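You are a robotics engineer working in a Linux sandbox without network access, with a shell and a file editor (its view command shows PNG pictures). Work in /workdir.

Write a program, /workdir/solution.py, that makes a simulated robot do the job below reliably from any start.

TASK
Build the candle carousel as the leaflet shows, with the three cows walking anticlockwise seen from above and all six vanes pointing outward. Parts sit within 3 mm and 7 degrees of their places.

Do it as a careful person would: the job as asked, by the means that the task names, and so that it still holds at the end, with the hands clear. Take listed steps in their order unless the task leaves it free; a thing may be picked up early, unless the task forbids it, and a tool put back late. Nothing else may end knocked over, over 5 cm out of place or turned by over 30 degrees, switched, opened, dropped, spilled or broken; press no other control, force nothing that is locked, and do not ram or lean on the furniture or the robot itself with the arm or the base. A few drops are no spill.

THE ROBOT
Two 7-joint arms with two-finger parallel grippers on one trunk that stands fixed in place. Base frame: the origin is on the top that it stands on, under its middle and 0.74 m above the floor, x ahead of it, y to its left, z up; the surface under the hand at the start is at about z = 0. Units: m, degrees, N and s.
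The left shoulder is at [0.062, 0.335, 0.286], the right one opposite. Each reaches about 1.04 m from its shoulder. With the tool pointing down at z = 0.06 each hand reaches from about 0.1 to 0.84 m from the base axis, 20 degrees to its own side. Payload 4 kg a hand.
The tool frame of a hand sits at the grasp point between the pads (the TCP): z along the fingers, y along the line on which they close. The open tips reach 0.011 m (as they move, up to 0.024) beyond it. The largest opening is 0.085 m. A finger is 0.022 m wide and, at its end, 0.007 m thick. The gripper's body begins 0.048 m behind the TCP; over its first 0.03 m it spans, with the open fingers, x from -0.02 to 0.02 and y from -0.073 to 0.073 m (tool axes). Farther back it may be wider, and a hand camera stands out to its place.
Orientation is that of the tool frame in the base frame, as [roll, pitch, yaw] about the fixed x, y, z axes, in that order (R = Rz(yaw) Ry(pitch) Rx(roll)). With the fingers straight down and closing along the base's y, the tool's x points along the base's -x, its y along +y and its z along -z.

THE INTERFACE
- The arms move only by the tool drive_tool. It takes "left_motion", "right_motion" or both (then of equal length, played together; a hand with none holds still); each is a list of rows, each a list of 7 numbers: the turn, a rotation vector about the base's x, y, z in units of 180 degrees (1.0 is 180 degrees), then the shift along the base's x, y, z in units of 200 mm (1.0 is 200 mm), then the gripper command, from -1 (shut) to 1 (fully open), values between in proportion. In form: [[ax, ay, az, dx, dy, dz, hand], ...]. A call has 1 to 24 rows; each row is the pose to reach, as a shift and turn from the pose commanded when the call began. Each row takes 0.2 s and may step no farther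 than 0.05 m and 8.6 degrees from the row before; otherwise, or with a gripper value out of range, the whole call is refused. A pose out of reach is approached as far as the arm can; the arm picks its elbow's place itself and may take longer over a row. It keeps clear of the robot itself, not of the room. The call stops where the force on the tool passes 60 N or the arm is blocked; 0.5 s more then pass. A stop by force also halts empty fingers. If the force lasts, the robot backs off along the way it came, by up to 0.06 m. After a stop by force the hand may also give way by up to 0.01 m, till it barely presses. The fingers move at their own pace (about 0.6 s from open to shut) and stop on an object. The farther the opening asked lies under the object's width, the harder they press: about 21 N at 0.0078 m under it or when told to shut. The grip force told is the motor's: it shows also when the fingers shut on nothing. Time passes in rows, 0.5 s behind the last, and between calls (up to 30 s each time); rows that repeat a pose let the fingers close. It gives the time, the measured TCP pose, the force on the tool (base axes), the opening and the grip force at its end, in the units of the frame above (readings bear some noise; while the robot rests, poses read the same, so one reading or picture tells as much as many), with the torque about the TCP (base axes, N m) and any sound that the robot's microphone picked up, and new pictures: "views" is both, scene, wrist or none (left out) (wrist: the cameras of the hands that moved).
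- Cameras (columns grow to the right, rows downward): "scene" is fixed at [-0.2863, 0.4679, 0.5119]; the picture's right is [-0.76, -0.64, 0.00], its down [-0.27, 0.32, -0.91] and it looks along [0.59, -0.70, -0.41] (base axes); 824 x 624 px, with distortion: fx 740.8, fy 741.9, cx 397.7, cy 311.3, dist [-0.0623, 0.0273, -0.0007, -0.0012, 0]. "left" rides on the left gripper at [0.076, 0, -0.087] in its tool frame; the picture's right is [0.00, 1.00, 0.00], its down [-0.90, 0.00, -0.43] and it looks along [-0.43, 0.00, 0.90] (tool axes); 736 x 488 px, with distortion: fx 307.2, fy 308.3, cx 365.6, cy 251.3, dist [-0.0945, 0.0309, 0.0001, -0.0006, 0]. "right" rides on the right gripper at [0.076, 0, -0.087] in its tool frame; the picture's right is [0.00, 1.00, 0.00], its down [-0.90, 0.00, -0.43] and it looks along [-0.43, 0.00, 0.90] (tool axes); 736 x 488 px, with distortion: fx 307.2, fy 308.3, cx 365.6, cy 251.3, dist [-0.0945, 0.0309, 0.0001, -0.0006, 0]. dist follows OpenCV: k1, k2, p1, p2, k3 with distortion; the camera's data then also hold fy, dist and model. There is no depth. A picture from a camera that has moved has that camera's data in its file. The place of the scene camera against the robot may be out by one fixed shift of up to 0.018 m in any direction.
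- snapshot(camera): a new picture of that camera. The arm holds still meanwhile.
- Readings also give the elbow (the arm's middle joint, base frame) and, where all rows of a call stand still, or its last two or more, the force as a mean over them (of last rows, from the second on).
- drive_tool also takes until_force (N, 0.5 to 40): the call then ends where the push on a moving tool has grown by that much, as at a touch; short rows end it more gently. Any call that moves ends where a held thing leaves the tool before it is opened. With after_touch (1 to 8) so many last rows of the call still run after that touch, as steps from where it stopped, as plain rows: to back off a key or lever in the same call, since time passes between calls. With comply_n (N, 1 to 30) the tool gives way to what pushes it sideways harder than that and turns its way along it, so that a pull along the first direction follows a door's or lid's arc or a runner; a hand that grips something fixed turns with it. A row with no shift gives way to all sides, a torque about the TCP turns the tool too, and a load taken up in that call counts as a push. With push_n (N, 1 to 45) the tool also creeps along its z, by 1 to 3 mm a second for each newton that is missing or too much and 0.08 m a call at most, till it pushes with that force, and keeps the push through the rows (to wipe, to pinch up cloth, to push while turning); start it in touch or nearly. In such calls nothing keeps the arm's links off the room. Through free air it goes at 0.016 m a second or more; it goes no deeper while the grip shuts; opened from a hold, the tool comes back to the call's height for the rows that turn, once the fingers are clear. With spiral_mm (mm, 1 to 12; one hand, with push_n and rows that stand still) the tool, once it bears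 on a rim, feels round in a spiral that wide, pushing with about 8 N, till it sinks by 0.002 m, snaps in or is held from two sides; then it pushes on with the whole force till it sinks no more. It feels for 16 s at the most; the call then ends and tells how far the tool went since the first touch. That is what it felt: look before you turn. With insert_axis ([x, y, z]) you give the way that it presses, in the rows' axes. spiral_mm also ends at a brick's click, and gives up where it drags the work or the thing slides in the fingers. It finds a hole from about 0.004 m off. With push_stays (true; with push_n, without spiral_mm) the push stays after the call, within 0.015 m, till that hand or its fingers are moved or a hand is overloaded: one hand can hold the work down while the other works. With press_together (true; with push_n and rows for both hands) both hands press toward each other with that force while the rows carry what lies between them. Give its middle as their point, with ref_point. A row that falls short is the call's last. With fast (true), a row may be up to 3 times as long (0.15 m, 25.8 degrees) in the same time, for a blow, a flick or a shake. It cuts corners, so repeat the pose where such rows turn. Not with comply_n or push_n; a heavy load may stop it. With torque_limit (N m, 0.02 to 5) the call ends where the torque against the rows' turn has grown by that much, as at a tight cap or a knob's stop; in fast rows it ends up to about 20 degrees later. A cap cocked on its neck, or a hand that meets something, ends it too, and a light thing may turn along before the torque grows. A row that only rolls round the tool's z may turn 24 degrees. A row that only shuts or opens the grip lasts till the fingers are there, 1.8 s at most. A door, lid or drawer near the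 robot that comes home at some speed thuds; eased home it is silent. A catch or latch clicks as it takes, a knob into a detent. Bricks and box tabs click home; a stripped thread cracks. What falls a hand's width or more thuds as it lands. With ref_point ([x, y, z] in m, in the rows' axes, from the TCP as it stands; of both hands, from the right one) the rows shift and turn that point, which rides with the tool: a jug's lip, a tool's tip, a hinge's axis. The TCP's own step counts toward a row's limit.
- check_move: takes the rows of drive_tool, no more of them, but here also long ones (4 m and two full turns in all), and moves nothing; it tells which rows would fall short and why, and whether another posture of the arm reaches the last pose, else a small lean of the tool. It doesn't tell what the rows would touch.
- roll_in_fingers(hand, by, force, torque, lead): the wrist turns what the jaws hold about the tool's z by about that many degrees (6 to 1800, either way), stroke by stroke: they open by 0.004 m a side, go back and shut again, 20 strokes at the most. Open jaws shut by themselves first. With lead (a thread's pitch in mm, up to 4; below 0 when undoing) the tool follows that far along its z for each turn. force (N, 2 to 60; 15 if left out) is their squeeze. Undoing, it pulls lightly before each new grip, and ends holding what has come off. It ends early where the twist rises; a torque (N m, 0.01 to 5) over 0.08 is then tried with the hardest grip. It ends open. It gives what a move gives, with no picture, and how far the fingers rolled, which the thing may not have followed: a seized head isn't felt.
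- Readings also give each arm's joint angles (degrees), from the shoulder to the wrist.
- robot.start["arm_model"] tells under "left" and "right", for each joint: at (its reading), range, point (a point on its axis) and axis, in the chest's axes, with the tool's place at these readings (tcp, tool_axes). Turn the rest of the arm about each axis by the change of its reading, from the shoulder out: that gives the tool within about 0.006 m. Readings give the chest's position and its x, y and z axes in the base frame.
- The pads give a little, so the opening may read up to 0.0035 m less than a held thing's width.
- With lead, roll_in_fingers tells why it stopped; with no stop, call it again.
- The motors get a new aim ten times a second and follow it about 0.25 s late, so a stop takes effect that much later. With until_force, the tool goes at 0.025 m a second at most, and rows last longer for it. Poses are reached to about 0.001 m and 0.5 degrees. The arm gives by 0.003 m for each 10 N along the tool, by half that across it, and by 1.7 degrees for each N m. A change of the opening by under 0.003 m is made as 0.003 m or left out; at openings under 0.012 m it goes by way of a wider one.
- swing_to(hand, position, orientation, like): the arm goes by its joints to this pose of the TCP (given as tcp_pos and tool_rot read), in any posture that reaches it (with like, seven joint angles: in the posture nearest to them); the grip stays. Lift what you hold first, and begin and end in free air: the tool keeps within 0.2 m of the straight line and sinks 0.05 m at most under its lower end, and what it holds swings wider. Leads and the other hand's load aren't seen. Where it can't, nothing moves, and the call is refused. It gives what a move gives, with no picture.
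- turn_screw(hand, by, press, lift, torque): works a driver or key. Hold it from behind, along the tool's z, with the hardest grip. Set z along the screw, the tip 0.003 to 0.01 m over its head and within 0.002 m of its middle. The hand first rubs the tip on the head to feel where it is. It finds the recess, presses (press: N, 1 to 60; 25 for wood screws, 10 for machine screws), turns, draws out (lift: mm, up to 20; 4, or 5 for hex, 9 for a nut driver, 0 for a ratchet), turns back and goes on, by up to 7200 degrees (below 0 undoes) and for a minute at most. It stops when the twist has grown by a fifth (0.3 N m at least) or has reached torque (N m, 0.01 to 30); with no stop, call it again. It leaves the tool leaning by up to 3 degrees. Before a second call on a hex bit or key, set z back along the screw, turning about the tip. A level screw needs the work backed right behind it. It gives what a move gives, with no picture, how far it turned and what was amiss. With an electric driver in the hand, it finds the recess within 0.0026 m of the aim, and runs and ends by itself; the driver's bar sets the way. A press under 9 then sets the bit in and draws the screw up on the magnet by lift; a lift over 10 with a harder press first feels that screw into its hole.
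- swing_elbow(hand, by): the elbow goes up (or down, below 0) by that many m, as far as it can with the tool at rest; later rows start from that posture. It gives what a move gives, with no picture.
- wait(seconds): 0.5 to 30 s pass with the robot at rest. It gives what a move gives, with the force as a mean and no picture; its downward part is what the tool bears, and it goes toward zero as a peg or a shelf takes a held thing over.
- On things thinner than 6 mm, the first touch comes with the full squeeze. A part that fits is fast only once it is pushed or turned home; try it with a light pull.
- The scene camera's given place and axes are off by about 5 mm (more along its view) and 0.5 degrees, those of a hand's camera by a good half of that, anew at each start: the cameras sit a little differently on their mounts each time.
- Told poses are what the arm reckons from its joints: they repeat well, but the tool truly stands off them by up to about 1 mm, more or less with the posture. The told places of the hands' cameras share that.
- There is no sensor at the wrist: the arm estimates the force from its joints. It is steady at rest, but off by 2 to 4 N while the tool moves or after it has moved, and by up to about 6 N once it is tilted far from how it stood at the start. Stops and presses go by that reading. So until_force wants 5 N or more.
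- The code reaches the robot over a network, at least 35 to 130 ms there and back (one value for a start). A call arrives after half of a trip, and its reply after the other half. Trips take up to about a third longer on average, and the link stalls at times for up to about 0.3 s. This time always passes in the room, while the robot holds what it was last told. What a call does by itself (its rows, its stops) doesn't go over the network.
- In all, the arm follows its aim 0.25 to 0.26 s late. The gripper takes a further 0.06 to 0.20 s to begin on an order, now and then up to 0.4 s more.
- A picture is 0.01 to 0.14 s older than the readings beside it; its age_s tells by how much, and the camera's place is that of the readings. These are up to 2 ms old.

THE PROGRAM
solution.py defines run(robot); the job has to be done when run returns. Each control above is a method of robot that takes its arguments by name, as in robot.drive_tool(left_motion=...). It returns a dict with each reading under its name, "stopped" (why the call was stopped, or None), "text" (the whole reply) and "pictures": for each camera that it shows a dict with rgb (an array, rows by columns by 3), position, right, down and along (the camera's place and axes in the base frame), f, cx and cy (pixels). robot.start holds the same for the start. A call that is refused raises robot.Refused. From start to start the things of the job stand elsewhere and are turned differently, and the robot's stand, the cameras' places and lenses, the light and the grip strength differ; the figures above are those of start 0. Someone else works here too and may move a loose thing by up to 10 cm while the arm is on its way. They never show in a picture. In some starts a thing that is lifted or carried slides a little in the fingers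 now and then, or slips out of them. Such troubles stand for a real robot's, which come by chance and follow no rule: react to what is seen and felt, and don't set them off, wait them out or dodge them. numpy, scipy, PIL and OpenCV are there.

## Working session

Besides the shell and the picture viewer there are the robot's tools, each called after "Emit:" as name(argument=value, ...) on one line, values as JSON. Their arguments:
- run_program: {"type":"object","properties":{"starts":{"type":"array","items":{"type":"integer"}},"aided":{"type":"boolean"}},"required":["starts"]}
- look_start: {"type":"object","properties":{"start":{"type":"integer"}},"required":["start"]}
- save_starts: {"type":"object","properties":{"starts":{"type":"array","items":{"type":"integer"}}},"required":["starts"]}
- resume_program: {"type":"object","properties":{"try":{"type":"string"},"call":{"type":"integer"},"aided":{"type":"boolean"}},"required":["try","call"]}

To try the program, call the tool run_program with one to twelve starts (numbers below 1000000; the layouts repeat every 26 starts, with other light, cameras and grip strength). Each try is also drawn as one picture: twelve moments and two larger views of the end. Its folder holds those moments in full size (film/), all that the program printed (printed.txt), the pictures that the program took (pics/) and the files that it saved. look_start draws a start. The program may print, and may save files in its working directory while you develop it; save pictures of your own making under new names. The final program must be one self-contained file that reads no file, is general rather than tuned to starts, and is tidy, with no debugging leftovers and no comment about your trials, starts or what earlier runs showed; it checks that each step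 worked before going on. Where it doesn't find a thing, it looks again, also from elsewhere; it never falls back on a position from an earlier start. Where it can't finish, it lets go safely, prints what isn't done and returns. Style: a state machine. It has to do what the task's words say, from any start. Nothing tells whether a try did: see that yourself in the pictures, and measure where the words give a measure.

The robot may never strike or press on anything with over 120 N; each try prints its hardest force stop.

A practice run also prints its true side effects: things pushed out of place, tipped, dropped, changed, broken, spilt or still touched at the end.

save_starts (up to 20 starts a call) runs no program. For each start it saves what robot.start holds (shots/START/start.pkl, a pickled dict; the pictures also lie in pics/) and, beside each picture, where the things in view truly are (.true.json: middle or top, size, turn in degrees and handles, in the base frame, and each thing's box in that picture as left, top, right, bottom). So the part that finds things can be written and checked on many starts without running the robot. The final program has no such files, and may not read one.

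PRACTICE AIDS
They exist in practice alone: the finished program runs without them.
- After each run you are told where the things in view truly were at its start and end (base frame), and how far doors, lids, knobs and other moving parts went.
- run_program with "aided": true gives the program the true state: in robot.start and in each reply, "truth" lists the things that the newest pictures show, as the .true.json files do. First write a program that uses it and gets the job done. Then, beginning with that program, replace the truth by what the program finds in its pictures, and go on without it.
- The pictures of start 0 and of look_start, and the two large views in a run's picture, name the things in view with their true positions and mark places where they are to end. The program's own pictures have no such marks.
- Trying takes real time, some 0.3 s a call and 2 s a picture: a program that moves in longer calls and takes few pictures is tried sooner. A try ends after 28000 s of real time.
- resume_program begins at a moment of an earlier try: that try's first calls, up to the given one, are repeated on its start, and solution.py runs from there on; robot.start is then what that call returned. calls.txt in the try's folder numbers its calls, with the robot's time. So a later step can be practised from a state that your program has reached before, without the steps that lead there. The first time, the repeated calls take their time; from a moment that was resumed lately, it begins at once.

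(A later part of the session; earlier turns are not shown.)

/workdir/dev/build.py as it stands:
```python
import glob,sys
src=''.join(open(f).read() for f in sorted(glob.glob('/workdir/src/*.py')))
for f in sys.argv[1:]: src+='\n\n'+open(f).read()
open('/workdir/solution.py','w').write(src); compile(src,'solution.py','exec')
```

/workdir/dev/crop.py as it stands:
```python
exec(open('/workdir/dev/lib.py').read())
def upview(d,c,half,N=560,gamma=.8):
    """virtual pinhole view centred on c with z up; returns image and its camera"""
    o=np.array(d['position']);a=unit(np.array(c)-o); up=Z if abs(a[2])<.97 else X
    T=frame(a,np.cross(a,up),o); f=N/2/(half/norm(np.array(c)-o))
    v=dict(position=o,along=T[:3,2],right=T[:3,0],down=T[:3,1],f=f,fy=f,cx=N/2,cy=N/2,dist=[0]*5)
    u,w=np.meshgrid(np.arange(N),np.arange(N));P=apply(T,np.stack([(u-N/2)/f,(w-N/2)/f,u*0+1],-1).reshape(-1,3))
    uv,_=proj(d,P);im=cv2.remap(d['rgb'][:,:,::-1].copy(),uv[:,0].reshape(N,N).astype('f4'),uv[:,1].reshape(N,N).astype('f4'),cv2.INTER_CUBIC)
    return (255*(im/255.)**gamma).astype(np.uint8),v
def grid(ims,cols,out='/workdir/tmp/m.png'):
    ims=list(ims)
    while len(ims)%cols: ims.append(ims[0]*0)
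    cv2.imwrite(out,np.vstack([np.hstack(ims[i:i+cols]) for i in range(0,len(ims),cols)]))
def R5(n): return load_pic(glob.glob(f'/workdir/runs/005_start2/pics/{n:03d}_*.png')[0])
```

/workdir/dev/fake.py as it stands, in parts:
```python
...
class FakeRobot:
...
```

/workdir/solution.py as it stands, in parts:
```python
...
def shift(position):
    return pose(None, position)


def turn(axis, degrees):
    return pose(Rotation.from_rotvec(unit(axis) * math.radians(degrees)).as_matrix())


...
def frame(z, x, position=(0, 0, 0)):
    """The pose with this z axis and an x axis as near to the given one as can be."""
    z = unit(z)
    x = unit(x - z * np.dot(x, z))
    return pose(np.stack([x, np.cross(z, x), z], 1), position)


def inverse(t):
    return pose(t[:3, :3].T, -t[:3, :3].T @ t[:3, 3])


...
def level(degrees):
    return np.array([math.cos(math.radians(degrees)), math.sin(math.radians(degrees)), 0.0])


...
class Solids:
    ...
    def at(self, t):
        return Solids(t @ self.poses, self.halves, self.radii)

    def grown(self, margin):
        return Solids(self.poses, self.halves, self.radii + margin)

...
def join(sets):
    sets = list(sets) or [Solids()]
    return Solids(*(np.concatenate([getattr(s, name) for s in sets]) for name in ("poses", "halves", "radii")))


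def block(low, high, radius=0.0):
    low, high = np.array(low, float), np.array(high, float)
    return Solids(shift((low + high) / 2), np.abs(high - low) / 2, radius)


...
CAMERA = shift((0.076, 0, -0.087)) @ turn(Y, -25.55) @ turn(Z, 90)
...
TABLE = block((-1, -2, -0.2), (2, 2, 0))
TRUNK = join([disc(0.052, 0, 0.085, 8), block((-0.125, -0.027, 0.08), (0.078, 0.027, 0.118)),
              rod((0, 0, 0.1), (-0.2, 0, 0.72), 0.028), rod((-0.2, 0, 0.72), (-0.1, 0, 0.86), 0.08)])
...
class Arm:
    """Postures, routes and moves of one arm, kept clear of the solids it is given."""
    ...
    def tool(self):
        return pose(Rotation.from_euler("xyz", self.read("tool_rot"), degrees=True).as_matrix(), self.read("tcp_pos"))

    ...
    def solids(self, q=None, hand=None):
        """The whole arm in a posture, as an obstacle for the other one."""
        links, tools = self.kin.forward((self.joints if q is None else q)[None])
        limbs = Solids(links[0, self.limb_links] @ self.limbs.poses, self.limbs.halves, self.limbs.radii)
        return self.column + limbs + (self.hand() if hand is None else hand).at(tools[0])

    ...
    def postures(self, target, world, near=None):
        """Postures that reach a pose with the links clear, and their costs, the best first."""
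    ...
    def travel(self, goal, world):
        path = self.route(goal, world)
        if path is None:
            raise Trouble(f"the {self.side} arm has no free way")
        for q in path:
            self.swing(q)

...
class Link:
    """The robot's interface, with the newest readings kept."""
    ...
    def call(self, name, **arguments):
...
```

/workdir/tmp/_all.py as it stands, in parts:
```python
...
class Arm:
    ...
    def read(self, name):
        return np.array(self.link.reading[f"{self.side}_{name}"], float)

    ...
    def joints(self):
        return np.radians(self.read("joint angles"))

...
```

View /workdir/tmp/m.png

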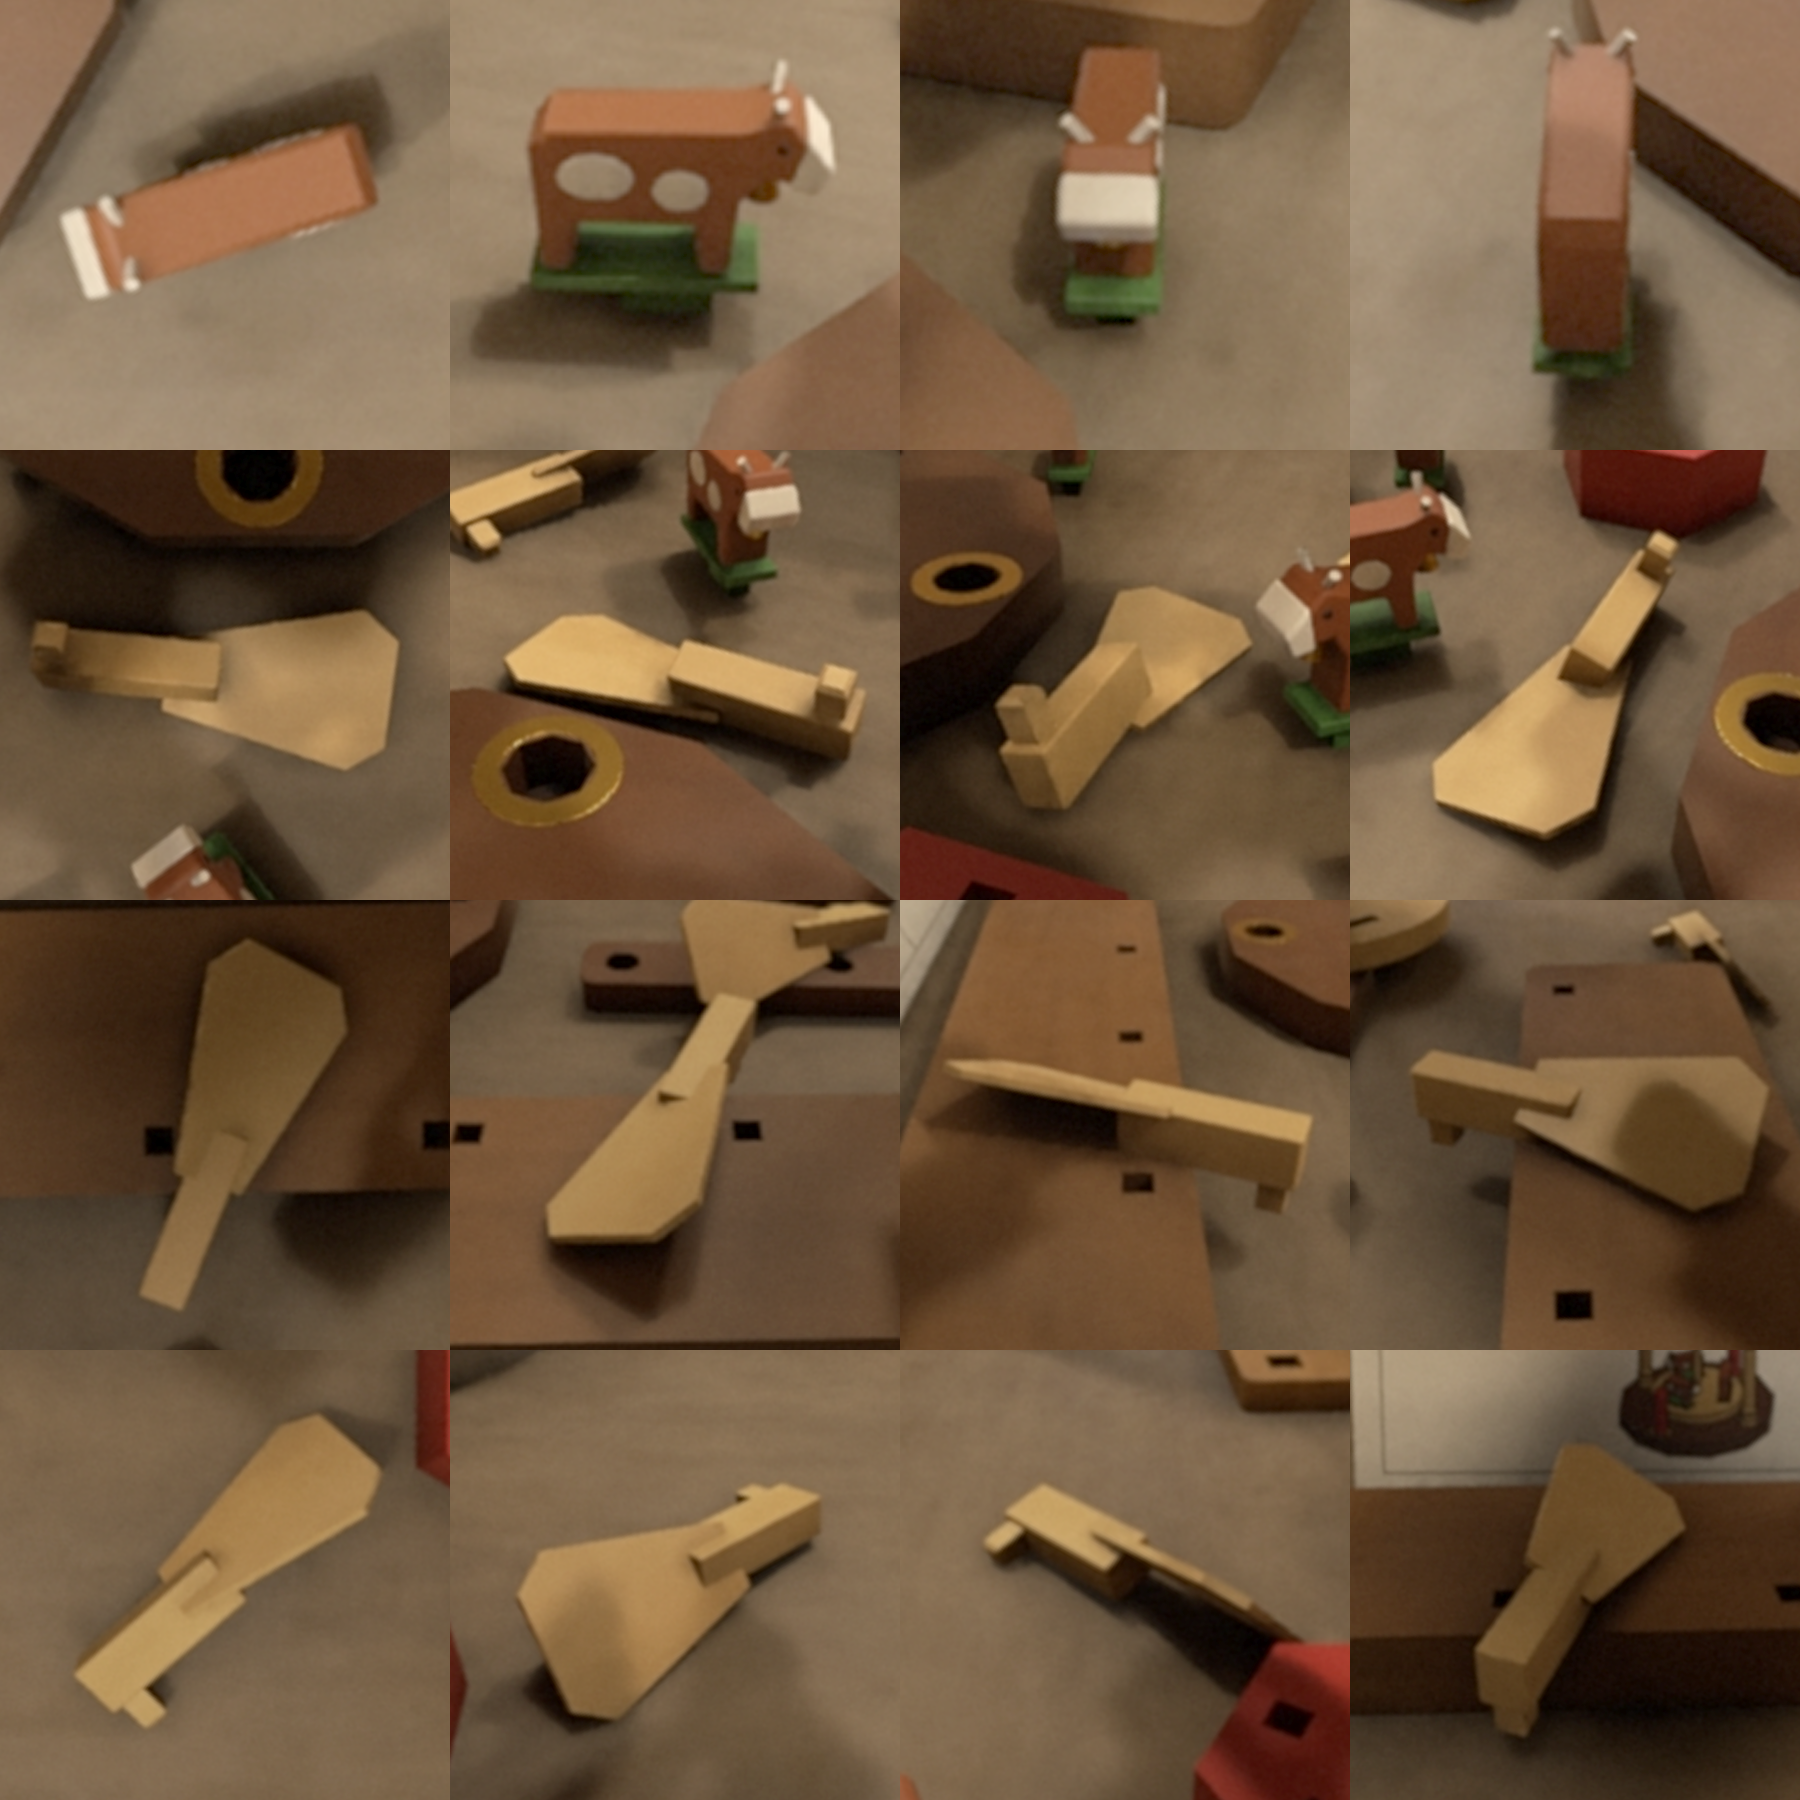

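```bash
cd /workdir; cat > tmp/t4.py <<'E'
exec(open('/workdir/dev/crop.py').read())
ims=[upview(R5(n),(.298,-.084,.018),.095,450,.6)[0] for n in(28,32)]
ims+=[upview(R5(n),(.177,.02,.015),.04,450)[0] for n in(45,50)]
ims+=[upview(R5(n),(.412,-.253,.09),.08,450)[0] for n in(84,89)]
ims+=[upview(R5(n),(.274,-.343,.05),.048,450)[0] for n in(101,106)]
ims+=[upview(R5(n),(.32,.219,.015),.06,450)[0] for n in(171,197)]+[upview(R5(208),(.32,.219,.08),.1,450)[0]]+[upview(R5(150),(.331,.1,.01),.085,450)[0]]
grid(ims,4)
E
python3 tmp/t4.py
```

```text
(no output)
```

View /workdir/tmp/m.png

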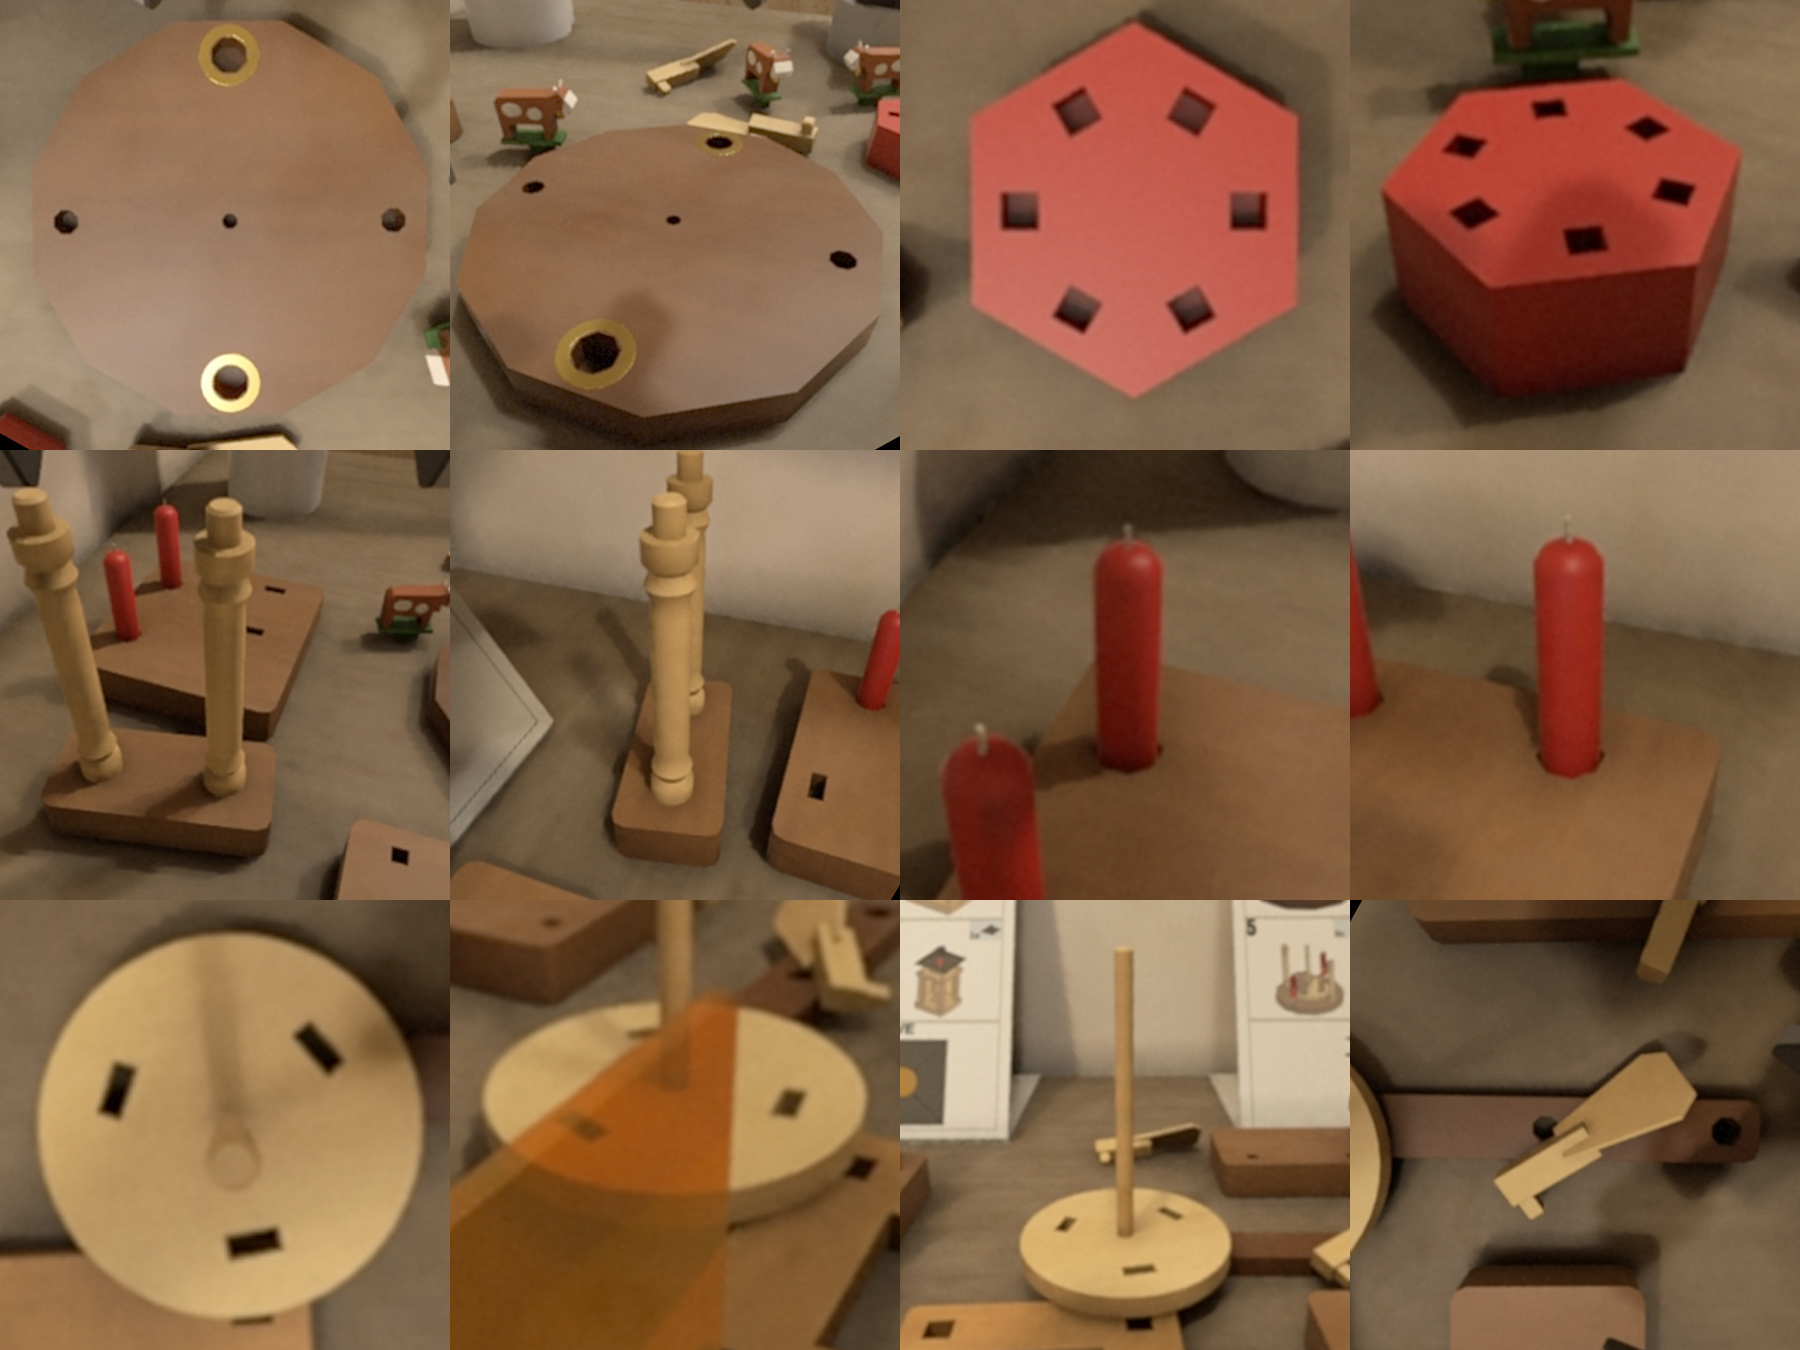

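```bash
cd /workdir
cat > dev/x_survey.py <<'E'
import time
np.set_printoptions(precision=3,suppress=True,linewidth=200)
SURVEY={'right':[(.30,-.32,0,15),(.30,-.10,0,15),(.33,-.20,-90,25),(.19,-.16,-90,20),(.28,-.08,180,22),(.28,-.27,180,22)],
        'left':[(.31,.20,0,15),(.30,.0,0,15),(.32,.02,90,20),(.20,.04,90,20),(.28,.17,180,22),(.33,-.04,180,15)]}
PARK={'left':(.27,.42,.36,180),'right':(.27,-.33,.42,180)}
def run(robot):
    link=Link(robot); arms={s:Arm(link,s) for s in('left','right')}
    W=join([TABLE,TRUNK,block((-1,-1,0),(1,-.445,2)),block((.68,-1,0),(1,1,2)),block((.0,-1,0),(.6,1,.18)),
       block((0,-1,0),(.1,1,.33)).at(shift((.45,0,0))@turn(Y,35))])
    def world(h): return W+arms['left' if h=='right' else 'right'].solids().grown(.02)
    def go(h,T):
        a=arms[h];q,c=a.postures(T,world(h))
        if not len(q): print('no posture',h,T[:3,3]);return
        t=link.reading['clock'];q0=a.joints;a.travel(q[0],world(h));print(h,np.degrees(q[0]).round(),round(np.degrees(np.abs(q[0]-q0).max())),round(link.reading['clock']-t,1))
    def park(h): x,y,z,yaw=PARK[h]; go(h,frame(-Z,-level(yaw),(x,y,z)))
    t=time.time()
    for h in('left','right'):
        if h=='left' and arms['right'].tool[1,3]>-.3: go('right',shift((0,-.33-arms['right'].tool[1,3],0))@arms['right'].tool)
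        for x,y,yaw,lean in SURVEY[h]:
            go(h,shift((x,y,.35))@frame(-Z,-level(yaw))@turn(Y,-lean)@turn(Z,90)@inverse(CAMERA))
            link.call('snapshot',camera=h)
        if h=='left': park(h)
    if robot.start.get('truth') is None: print('real',round(time.time()-t))
E
cat > tmp/t3.py <<'E'
exec(open('/workdir/dev/lib.py').read());exec(open('/workdir/dev/fake.py').read());exec(open('/workdir/dev/x_survey.py').read())
t=time.time();run(FakeRobot(7));print(time.time()-t)
import io,contextlib
for s in range(26):
    b=io.StringIO()
    try:
        with contextlib.redirect_stdout(b): run(FakeRobot(s))
    except Trouble as e: print(s,e)
    if 'no ' in b.getvalue(): print(s,b.getvalue())
E
python3 tmp/t3.py | head -60
```

```text
right [  68.   28.  102.   98.  -27.   89. -144.] 298 0.0
left [-12.  19. -42. 100.   8.  74. 148.] 26 0
left [ 14.  35. -50.  82.  18.  80. 116.] 32 0
left [ -9.  15. -59. 107.  10.  61.  37.] 80 0
left [ -36.   21. -109.  121.   21.   62.    7.] 50 0
left [ -52.   22. -122.  124.   24.   68.  -80.] 88 0
no posture left [ 0.271 -0.04   0.251]
left [-114.   28. -125.  106.   23.   92.  -14.] 66 0
right [  62.   32.   92.  109.  -27.   84. -142.] 11 0
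right [ 33.  19.   0.  95.  -6.  75. 149.] 291 0
right [ 99.  20. 111. 118. -20.  70. 110.] 111 0
right [138.  33. 149. 133. -22.  79. 111.] 39 0
right [140.  30. 111. 118. -28.  73. -19.] 129 0
right [135.  33. 151. 133. -17.  75.  24.] 43 0
0.25214314460754395
1 left [-12.  19. -42. 100.   8.  74. 148.] 35 0.0
left [ 14.  35. -50.  82.  18.  80. 117.] 32 0
left [ -9.  15. -59. 108.  10.  61.  37.] 80 0
left [ -36.   21. -109.  121.   21.   62.    7.] 50 0
left [ -52.   22. -122.  124.   24.   68.  -80.] 88 0
no posture left [ 0.271 -0.04   0.251]
left [-114.   28. -125.  106.   23.   92.  -14.] 66 0
right [  62.   32.   92.  109.  -27.   83. -142.] 24 0
right [ 33.  19.   0.  95.  -6.  75. 149.] 291 0
right [ 99.  20. 111. 118. -20.  70. 110.] 111 0
right [138.  33. 149. 133. -22.  79. 111.] 39 0
right [140.  30. 111. 118. -28.  73. -18.] 129 0
right [135.  33. 151. 133. -17.  75.  24.] 43 0

4 left [-12.  19. -42. 100.   8.  74. 148.] 32 0.0
left [ 14.  35. -50.  82.  18.  80. 116.] 32 0
left [ -9.  15. -59. 107.  10.  61.  37.] 80 0
left [ -36.   21. -109.  121.   21.   62.    7.] 50 0
left [ -52.   22. -122.  124.   24.   68.  -80.] 88 0
no posture left [ 0.271 -0.04   0.251]
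left [-114.   28. -125.  106.   23.   92.  -14.] 66 0
right [-124.  -43.  -81.  105.  -35.   91. -129.] 12 0
right [  8.  23. -35.  94.   6.  75. 136.] 266 0
right [ 91.  30. 114. 118. -28.  77. 123.] 149 0
right [138.  33. 149. 133. -22.  79. 111.] 47 0
right [140.  30. 111. 118. -28.  73. -19.] 129 0
right [135.  33. 151. 133. -17.  75.  24.] 43 0

7 right [  68.   28.  102.   98.  -27.   89. -144.] 298 0.0
left [-12.  19. -42. 100.   8.  74. 148.] 26 0
left [ 14.  35. -50.  82.  18.  80. 116.] 32 0
left [ -9.  15. -59. 107.  10.  61.  37.] 80 0
left [ -36.   21. -109.  121.   21.   62.    7.] 50 0
left [ -52.   22. -122.  124.   24.   68.  -80.] 88 0
no posture left [ 0.271 -0.04   0.251]
left [-114.   28. -125.  106.   23.   92.  -14.] 66 0
right [  62.   32.   92.  109.  -27.   84. -142.] 11 0
right [ 33.  19.   0.  95.  -6.  75. 149.] 291 0
right [ 99.  20. 111. 118. -20.  70. 110.] 111 0
right [138.  33. 149. 133. -22.  79. 111.] 39 0
right [140.  30. 111. 118. -28.  73. -19.] 129 0
right [135.  33. 151. 133. -17.  75.  24.] 43 0

9 left [-12.  19. -42. 101.   8.  74. 148.] 44 0.0
left [ 14.  35. -50.  82.  18.  80. 116.] 32 0
```

```bash
cd /workdir; cat > dev/x_survey.py <<'E'
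import time
np.set_printoptions(precision=3,suppress=True,linewidth=200)
SURVEY={'right':[(.30,-.31,15,15),(.28,-.12,-15,15),(.33,-.20,-90,25),(.21,-.18,-90,20),(.28,-.08,180,24),(.30,-.28,180,24)],
        'left':[(.31,.20,15,15),(.30,.0,10,15),(.33,.04,90,20),(.20,.06,90,20),(.29,.18,180,24),(.30,.03,180,25)]}
PARK={'left':(-25,-5,0,95,0,90),'right':(4,-18,0,80,0,100)}
def run(robot):
    link=Link(robot); arms={s:Arm(link,s) for s in('left','right')}
    W=join([TABLE,TRUNK,block((-1,-1,0),(1,-.445,2)),block((.68,-1,0),(1,1,2)),block((.0,-1,0),(.6,1,.18)),
       block((0,-1,0),(.1,1,.33)).at(shift((.45,0,0))@turn(Y,35))])
    def world(h): return W+arms['left' if h=='right' else 'right'].solids().grown(.02)
    def go(h,q):
        a=arms[h];t=link.reading['clock'];q0=a.joints;a.travel(q,world(h));log.append((round(np.degrees(np.abs(q-q0).max())),round(link.reading['clock']-t,1)))
    def park(h): go(h,np.r_[np.radians(PARK[h]),np.clip(arms[h].joints[6],-2.8,2.8)])
    t=time.time();log=[]
    park('right')
    for h in('left','right'):
        todo=[shift((x,y,.35))@frame(-Z,-level(yaw))@turn(Y,-lean)@turn(Z,90)@inverse(CAMERA) for x,y,yaw,lean in SURVEY[h]]
        while todo:
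            o=[arms[h].postures(T,world(h)) for T in todo]
            c=[(x[1][0]+.3*np.abs(x[0][0]-arms[h].joints).max()) if len(x[0]) else 99 for x in o];i=int(np.argmin(c))
            if c[i]==99: print('no posture',h,todo[i][:3,3]);break
            go(h,o[i][0][0]);todo.pop(i)
            link.call('snapshot',camera=h)
        if h=='left': park(h)
    print('real',round(time.time()-t),log)
E
python3 tmp/t3.py | cut -c1-250| head -20; python3 dev/build.py dev/x_survey.py
```

```text
real 0 [(41, 0.0), (19, 0), (42, 0), (97, 0), (117, 0), (71, 0), (84, 0), (119, 0), (31, 0), (111, 0), (142, 0), (102, 0), (177, 0), (89, 0)]
0.38442420959472656
```

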